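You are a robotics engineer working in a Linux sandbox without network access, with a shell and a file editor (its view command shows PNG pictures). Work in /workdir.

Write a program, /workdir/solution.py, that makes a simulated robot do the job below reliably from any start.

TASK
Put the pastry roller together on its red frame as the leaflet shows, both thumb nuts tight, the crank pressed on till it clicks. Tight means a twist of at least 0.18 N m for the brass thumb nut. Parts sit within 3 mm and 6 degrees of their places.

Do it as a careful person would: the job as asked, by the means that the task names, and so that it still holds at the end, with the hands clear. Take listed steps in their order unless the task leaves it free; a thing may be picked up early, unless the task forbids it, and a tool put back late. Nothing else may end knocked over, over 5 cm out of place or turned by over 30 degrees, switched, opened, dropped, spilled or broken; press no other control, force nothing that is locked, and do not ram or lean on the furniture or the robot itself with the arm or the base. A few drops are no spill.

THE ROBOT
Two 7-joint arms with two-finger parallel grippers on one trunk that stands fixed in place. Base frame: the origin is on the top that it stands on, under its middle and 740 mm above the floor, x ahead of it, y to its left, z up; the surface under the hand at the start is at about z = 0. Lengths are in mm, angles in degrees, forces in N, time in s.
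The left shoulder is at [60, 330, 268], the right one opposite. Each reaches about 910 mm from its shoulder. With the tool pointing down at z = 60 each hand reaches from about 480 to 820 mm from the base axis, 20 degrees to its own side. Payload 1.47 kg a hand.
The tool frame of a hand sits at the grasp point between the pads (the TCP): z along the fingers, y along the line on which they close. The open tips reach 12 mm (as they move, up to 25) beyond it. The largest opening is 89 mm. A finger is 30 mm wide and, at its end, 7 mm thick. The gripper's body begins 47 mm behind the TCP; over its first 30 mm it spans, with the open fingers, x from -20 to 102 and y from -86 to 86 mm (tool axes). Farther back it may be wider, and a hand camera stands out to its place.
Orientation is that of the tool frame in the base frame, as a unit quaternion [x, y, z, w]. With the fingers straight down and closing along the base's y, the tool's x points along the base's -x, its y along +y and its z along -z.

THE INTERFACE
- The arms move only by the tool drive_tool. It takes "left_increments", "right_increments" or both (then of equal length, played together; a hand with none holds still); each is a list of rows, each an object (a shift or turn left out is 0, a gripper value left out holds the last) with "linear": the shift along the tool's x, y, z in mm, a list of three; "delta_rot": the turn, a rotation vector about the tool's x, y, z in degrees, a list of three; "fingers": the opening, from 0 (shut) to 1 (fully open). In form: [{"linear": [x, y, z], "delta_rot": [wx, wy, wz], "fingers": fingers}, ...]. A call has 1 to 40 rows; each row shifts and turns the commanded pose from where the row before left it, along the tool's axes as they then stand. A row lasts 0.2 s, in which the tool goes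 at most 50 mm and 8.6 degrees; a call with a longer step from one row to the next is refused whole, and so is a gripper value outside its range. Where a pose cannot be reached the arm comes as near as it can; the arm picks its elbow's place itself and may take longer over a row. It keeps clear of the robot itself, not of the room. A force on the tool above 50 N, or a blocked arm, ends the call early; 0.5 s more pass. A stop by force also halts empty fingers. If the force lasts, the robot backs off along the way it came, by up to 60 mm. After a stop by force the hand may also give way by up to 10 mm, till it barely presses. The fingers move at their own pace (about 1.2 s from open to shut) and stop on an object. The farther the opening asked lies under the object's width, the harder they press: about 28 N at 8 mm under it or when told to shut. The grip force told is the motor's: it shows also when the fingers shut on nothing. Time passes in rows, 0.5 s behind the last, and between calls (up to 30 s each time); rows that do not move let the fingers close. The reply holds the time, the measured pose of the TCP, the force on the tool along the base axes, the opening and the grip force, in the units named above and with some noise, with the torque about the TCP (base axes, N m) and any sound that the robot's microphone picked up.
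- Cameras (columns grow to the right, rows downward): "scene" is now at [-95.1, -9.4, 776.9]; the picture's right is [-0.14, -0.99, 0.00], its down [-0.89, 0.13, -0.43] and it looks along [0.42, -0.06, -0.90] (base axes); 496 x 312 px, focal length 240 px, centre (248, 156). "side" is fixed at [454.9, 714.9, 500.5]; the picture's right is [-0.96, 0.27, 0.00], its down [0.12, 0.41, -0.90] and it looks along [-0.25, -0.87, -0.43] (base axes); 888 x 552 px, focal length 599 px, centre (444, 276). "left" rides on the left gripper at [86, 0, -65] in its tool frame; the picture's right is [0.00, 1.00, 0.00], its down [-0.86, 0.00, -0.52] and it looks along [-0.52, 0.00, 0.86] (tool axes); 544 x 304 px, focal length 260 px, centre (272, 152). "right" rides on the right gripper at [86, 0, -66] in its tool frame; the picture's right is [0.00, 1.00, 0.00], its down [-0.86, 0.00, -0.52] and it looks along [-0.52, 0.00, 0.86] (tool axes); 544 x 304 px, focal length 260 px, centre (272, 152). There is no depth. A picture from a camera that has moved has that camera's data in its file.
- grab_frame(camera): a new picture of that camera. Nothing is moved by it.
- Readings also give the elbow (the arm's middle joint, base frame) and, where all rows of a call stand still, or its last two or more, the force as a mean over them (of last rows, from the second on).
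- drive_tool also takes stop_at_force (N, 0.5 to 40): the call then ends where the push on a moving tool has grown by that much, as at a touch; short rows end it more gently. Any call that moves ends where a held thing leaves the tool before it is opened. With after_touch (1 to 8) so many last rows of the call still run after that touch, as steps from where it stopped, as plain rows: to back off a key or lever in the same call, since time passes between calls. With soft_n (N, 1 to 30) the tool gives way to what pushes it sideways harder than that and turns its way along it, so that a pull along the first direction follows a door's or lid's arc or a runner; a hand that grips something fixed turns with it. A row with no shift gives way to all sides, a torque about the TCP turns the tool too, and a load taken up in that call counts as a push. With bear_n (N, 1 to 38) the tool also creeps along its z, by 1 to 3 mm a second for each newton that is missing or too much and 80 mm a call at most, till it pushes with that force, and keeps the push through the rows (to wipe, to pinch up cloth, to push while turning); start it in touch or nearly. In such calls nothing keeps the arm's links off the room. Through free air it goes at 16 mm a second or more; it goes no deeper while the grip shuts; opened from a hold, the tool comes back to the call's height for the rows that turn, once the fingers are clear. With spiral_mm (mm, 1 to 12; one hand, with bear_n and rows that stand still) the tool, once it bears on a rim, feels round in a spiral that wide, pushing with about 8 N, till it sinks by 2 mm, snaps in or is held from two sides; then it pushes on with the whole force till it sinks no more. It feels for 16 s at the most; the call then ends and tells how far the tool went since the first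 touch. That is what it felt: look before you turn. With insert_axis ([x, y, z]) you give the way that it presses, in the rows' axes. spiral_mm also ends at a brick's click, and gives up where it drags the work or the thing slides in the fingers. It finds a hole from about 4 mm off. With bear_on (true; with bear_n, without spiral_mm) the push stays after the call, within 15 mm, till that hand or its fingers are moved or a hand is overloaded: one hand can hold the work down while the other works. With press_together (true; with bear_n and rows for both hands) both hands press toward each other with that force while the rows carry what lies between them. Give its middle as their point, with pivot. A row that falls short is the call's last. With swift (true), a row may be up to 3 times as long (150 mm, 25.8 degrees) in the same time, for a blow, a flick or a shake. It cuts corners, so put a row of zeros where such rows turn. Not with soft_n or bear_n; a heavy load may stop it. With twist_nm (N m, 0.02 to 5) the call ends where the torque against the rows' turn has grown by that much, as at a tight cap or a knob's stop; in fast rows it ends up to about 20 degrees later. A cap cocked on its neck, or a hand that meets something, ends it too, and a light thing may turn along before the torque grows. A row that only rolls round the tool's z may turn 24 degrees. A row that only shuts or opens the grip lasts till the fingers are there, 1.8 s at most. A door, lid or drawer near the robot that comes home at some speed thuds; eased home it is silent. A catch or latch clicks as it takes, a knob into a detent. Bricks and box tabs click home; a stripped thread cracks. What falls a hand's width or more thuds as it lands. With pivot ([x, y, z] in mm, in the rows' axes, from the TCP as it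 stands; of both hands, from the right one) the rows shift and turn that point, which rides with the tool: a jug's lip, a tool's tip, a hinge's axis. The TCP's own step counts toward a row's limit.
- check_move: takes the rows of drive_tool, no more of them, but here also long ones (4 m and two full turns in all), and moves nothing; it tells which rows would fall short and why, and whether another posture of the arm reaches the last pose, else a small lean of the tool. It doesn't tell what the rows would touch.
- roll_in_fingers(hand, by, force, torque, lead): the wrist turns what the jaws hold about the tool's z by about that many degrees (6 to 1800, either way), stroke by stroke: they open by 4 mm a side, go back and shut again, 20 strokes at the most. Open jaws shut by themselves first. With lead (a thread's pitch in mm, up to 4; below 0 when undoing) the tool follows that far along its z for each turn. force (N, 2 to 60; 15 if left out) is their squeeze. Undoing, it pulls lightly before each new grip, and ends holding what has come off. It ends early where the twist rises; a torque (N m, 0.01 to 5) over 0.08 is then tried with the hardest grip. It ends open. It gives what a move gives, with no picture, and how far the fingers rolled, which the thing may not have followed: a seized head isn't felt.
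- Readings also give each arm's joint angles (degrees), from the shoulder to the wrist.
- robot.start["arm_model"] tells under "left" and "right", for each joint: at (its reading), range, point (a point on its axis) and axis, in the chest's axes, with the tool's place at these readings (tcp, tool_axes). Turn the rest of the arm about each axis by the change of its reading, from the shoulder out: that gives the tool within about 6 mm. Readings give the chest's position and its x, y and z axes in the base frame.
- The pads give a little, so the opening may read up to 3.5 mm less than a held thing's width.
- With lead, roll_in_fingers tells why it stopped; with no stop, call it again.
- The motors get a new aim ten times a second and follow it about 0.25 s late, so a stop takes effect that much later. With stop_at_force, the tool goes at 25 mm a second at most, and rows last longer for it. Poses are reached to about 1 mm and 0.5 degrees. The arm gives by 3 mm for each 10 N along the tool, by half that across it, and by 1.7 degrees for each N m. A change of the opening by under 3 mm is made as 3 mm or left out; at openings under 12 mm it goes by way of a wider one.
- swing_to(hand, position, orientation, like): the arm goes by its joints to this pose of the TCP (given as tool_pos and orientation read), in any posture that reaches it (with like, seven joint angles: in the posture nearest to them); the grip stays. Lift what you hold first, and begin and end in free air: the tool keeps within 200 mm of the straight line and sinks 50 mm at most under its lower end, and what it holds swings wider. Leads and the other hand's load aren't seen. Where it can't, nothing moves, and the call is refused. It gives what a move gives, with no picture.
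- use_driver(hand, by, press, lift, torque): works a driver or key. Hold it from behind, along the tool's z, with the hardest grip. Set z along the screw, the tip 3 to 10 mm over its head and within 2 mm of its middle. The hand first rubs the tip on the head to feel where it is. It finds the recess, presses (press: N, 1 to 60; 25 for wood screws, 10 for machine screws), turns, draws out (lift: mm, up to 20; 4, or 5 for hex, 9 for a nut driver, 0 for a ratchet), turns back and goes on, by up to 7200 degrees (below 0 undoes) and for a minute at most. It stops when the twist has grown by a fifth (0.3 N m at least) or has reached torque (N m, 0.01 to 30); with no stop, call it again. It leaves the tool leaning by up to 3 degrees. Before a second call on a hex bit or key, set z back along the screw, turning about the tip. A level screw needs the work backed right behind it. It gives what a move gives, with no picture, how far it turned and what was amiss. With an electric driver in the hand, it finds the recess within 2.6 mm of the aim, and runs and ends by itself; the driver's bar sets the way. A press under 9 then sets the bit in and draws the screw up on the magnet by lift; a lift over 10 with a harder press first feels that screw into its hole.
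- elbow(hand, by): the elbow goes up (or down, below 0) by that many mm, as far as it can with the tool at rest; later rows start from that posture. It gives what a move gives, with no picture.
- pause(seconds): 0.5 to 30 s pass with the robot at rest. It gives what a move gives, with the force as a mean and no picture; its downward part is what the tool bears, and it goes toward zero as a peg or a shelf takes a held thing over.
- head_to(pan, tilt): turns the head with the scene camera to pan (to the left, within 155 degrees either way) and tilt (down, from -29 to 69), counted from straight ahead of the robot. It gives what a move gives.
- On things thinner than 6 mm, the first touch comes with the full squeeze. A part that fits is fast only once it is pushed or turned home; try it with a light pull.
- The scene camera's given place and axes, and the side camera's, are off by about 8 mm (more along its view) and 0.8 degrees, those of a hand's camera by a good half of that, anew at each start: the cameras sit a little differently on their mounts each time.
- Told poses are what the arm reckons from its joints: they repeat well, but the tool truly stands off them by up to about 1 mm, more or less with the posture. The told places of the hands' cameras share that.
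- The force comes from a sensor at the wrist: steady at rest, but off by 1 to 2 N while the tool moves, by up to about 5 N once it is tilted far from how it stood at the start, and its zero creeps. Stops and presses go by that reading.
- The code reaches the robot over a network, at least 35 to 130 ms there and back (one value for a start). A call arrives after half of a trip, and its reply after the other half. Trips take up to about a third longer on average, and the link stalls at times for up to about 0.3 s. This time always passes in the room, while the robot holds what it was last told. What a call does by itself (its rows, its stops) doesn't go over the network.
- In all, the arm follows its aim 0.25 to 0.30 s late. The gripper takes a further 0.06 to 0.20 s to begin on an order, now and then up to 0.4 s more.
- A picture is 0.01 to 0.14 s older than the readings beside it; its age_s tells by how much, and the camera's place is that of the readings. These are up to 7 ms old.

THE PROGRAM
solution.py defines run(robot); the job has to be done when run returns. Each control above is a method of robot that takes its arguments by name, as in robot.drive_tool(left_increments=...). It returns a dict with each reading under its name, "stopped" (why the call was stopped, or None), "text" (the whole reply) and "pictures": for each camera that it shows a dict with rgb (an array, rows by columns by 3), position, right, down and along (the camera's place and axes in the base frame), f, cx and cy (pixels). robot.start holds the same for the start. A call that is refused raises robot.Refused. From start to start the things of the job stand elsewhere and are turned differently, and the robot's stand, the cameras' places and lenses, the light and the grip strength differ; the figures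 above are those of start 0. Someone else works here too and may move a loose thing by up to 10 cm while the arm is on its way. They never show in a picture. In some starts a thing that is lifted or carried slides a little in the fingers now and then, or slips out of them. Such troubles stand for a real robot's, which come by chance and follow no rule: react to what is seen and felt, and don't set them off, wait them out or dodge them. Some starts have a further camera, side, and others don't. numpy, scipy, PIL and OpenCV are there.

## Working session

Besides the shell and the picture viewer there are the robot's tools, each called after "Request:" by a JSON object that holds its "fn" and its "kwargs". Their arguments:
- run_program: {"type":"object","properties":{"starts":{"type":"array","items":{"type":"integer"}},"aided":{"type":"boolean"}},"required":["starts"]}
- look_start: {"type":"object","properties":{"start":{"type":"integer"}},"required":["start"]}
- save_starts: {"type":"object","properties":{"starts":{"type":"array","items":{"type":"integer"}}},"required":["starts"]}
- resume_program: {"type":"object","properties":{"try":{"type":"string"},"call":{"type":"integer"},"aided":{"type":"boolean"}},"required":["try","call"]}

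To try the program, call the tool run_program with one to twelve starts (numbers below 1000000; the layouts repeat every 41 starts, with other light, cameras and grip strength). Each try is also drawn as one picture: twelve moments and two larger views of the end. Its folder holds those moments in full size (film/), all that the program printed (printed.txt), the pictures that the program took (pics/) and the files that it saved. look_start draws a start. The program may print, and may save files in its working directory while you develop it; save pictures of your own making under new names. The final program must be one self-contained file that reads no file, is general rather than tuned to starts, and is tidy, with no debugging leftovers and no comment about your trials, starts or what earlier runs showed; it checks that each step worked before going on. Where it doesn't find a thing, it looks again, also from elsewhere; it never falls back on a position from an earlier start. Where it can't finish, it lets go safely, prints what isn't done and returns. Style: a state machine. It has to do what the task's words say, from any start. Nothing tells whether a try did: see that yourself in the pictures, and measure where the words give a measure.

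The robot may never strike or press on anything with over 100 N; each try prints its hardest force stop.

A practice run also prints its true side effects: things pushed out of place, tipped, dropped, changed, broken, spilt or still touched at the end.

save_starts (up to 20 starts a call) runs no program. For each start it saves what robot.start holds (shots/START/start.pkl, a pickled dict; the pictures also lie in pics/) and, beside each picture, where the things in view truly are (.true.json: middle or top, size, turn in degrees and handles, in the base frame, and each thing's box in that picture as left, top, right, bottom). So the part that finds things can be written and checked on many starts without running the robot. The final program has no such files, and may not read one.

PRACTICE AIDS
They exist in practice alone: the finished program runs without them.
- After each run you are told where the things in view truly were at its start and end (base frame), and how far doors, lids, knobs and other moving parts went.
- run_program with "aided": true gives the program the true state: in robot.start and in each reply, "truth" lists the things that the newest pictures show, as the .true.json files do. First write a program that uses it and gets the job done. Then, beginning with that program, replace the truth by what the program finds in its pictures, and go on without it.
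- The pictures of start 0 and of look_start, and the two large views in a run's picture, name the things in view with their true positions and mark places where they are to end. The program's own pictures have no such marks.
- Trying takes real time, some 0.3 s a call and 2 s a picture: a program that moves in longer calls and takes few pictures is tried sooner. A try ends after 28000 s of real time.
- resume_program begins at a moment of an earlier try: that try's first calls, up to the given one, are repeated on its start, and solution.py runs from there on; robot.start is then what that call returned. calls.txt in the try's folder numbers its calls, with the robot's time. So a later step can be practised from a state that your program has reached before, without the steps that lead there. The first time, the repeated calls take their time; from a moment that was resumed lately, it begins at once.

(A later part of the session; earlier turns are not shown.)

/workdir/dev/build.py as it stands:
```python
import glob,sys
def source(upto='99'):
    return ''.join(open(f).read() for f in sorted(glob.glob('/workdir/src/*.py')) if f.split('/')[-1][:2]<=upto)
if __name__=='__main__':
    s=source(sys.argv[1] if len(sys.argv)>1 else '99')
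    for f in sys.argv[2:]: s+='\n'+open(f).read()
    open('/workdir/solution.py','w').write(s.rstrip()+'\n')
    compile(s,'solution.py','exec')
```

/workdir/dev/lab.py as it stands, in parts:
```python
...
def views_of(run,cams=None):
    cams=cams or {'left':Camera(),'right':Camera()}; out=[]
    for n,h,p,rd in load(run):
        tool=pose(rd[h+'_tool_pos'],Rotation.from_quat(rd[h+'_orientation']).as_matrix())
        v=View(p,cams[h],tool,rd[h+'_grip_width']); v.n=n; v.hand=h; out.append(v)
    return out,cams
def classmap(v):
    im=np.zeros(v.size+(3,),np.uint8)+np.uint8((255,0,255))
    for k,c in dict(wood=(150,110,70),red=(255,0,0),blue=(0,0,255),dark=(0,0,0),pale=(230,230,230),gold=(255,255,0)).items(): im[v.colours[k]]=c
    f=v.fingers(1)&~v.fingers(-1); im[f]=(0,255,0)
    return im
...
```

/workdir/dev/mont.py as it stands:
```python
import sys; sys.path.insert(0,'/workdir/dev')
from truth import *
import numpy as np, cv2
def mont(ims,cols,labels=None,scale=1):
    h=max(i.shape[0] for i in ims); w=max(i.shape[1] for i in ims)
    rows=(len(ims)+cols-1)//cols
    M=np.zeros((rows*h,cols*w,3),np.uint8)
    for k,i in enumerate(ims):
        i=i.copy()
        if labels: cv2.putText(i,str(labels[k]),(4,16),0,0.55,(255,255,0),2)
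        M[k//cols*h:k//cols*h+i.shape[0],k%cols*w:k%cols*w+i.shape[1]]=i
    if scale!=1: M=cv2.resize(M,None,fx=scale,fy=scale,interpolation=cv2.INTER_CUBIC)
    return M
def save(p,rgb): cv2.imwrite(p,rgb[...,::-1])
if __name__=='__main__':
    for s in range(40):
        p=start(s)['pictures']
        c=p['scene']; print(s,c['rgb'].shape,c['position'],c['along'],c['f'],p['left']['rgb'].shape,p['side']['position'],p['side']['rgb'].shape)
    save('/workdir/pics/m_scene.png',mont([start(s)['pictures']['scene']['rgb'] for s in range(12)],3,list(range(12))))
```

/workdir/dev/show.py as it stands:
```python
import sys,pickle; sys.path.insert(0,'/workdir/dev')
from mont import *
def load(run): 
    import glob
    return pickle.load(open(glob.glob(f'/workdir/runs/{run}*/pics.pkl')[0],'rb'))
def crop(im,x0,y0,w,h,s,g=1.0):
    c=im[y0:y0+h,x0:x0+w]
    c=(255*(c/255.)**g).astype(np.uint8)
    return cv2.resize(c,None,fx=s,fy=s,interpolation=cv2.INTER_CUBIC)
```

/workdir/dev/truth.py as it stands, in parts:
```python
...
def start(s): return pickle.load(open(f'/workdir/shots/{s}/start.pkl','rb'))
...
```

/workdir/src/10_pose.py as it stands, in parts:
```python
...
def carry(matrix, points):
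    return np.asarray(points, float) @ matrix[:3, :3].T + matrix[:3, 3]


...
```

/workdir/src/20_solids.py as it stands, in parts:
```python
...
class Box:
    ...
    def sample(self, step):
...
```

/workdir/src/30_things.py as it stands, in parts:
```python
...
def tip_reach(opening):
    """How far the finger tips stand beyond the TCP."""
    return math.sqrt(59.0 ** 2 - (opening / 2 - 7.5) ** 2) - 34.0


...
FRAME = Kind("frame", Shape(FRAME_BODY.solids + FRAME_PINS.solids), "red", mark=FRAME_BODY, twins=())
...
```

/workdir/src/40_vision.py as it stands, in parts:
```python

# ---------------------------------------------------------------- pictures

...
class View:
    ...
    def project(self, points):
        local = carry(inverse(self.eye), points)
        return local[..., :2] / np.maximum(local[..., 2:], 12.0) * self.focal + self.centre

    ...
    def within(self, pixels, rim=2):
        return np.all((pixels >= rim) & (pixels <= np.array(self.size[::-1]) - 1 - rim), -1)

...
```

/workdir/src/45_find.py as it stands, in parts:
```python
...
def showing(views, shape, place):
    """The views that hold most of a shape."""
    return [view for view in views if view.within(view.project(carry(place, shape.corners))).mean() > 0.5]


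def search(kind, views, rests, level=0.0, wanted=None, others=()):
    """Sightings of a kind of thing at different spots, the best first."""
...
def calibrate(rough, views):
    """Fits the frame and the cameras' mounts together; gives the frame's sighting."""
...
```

View /workdir/pics/b.png

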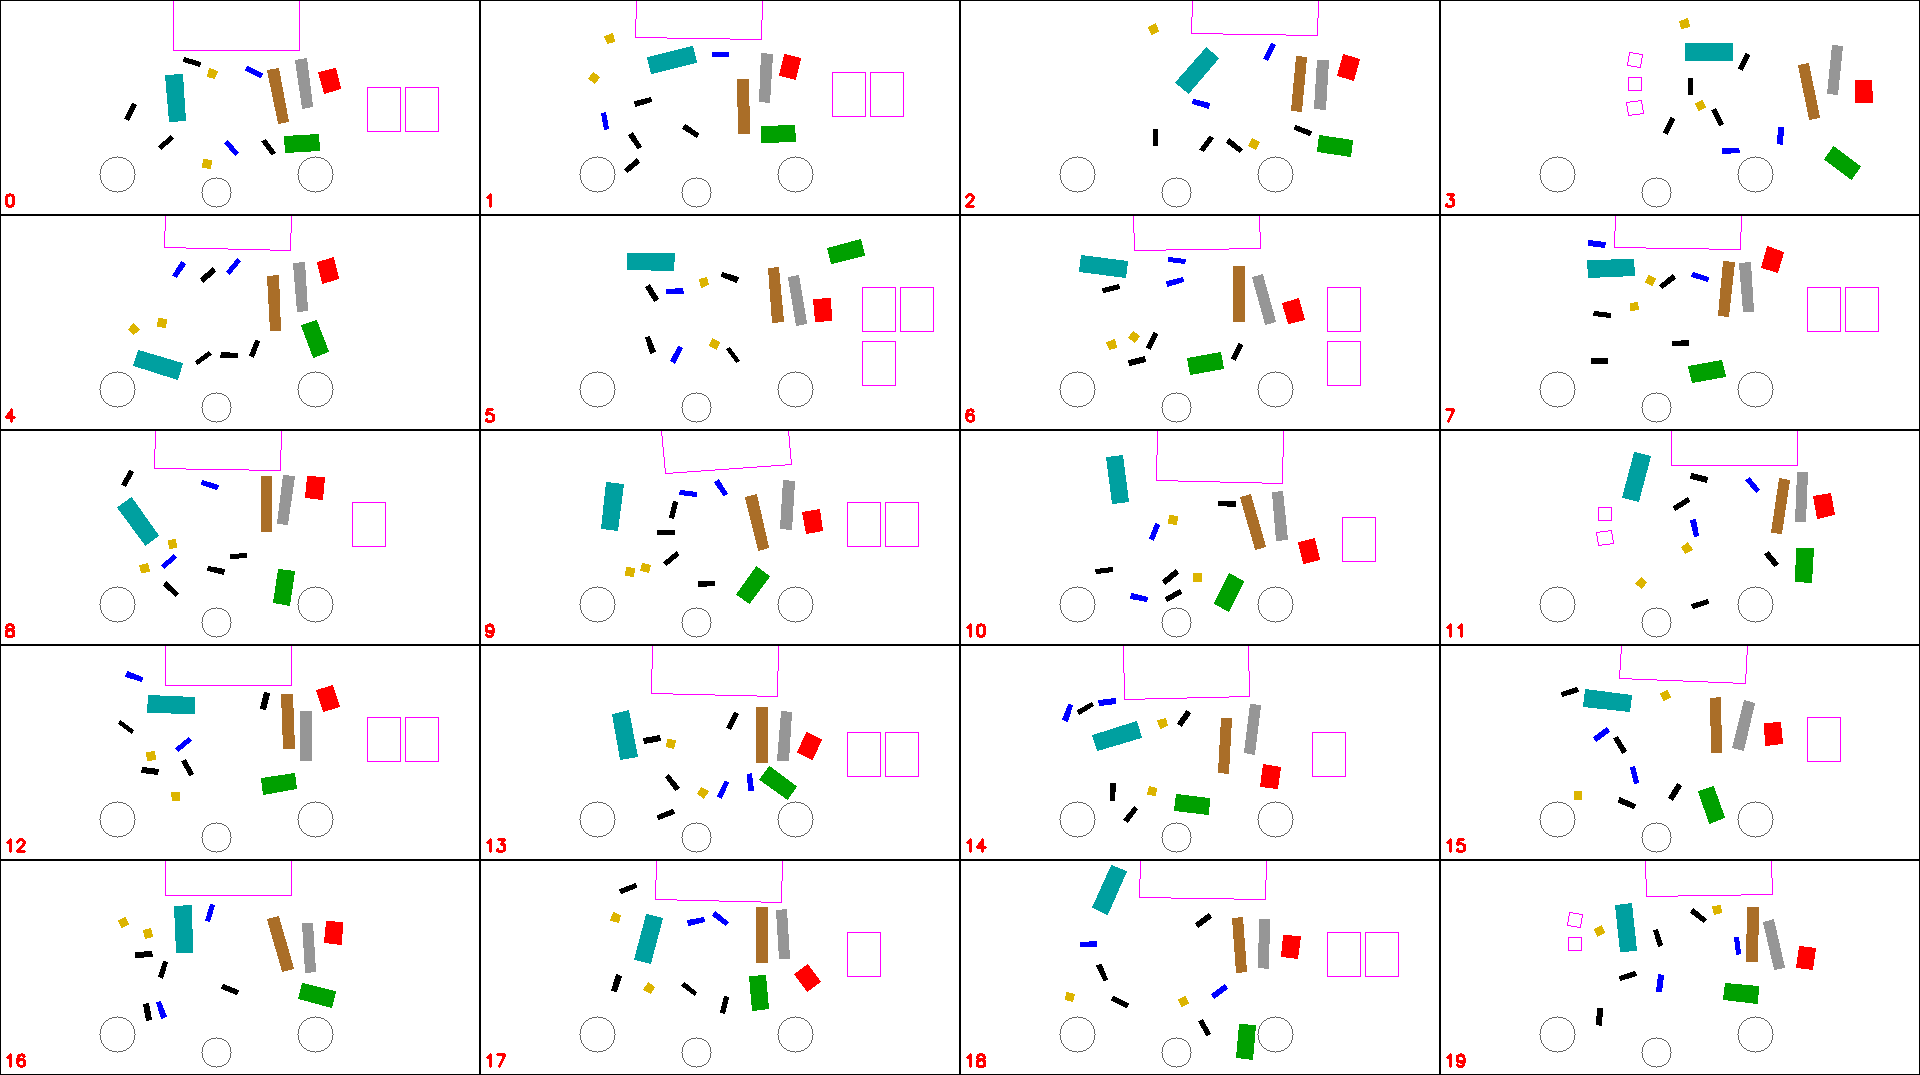

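View /workdir/pics/a.png

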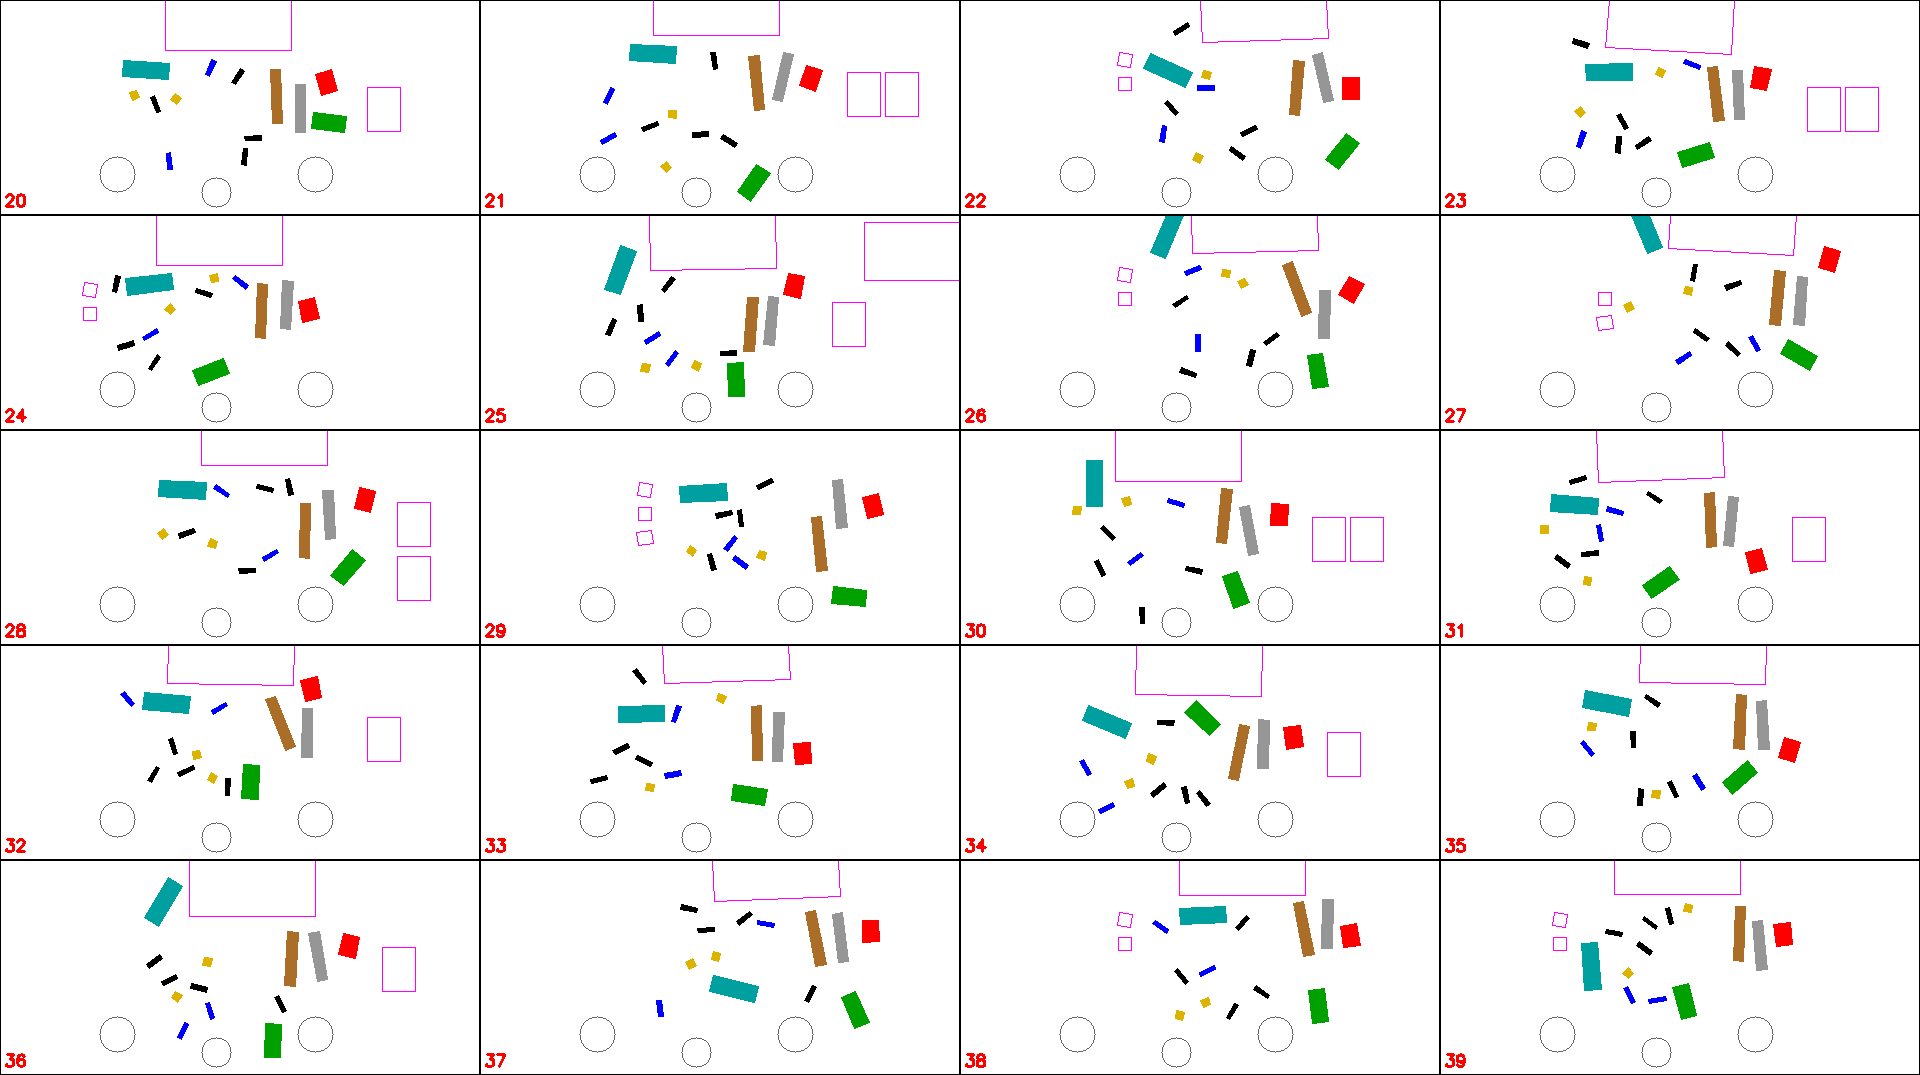

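```bash
cd /workdir && python3 - <<'E'
s=open('dev/show.py').read()
s=s.replace("""    return pickle.load(open(glob.glob(f'/workdir/runs/{run}*/pics.pkl')[0],'rb'))""","""    return pickle.load(open(rundir(run)+'/pics.pkl','rb'))
def rundir(run):
    import glob,os
    return f'/workdir/runs/{run}' if os.path.isdir(f'/workdir/runs/{run}') else glob.glob(f'/workdir/runs/{run}*')[0]""")
open('dev/show.py','w').write(s)
E
cat > dev/t_map.py <<'E'
exec(open('/workdir/dev/lab.py').read())
ims=[]
for s in eval(sys.argv[1]):
    V,c=views_of(f'016_start{s}'); [v.tones for v in V]
    ims+=[np.vstack([v.rgb,classmap(v)]) for v in V[:6] if v.n in [V[k].n for k in (0,2,4,5)]]
save('/workdir/pics/a.png',mont(ims,4,None,0.8))
E
python3 dev/t_map.py "(5,18)"
```

```text
(no output)
```

View /workdir/pics/a.png

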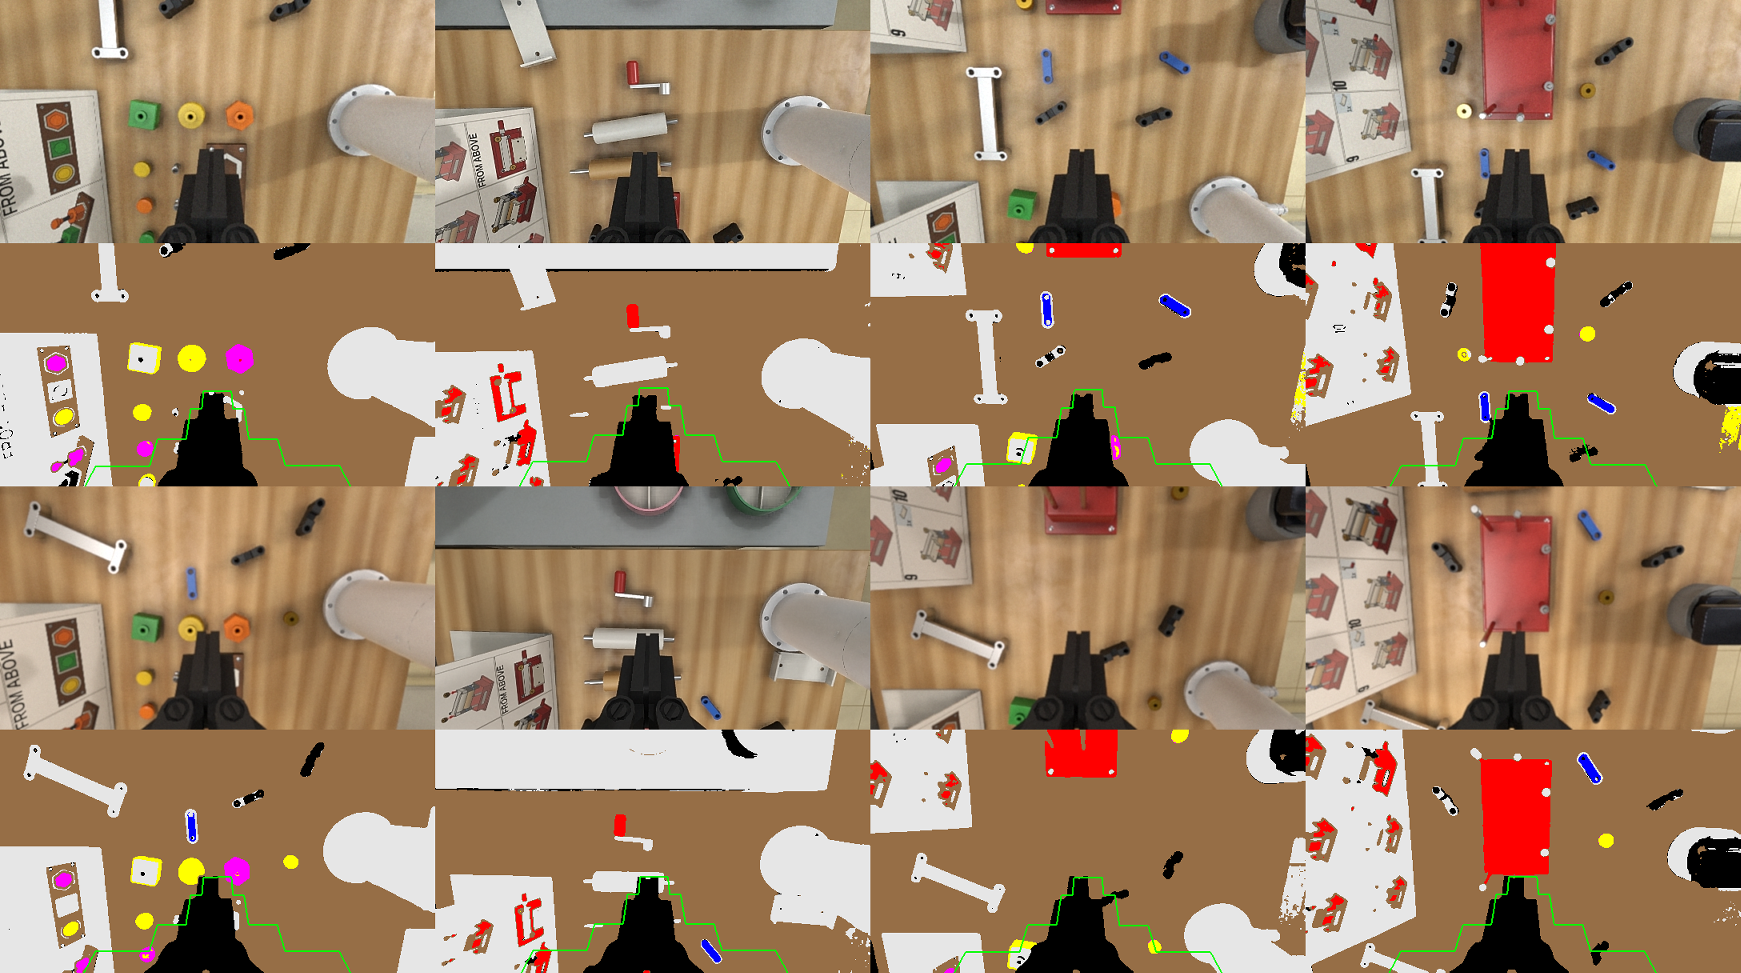

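```bash
cd /workdir && cat > dev/t_fing.py <<'E'
exec(open('/workdir/dev/lab.py').read())
ims=[]
V,c=views_of('016_start5'); [v.tones for v in V]
F=search(FRAME,V[:6],FRAME.rests)[0]; calibrate(F.place,showing(V,FRAME.shape,F.place))
def prof(v,X0):
    tip=tip_reach(v.opening); sc=5
    b,y=np.mgrid[-5:90:1/sc,-70:70:1/sc]
    P=np.stack([0*y+X0,y,tip-b],-1)
    im=sample((255*(v.rgb/255.)**0.6).astype(np.uint8),v.project(carry(v.tool,P)))
    im[~v.within(v.project(carry(v.tool,P)))]=60
    for k in range(0,90,10): cv2.line(im,(0,(k+5)*sc),(700,(k+5)*sc),(0,255,0),1); cv2.putText(im,str(k),(2,(k+5)*sc-2),0,.45,(0,255,255))
    for k in range(-40,41,10):
        u=int((70+k+np.sign(k)*v.opening/2)*sc); cv2.line(im,(u,0),(u,500),(0,255,0),1)
    return im
ims.append(prof(V[0],15)); ims.append(prof(V[0],10))
V2,c2=views_of('015_start0'); print([(v.n,v.hand,v.opening) for v in V2])
for v in V2:
    if v.opening>25: ims.append(prof(v,15)); break
p=start(0)['pictures']['side']['rgb']; ims.append(crop(p,290,0,140,175,3,0.6))
save('/workdir/pics/a.png',mont(ims,2))
E
python3 dev/t_fing.py
```

```text
[(5, 'right', 34.0), (8, 'right', 34.0), (11, 'right', 14.7), (15, 'right', 14.7), (19, 'right', 34.0), (21, 'right', 34.0), (25, 'right', 34.0), (28, 'right', 34.0), (31, 'right', 14.7), (34, 'right', 14.7), (37, 'right', 14.7), (39, 'right', 14.7), (42, 'right', 26.9), (45, 'right', 26.9)]
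```

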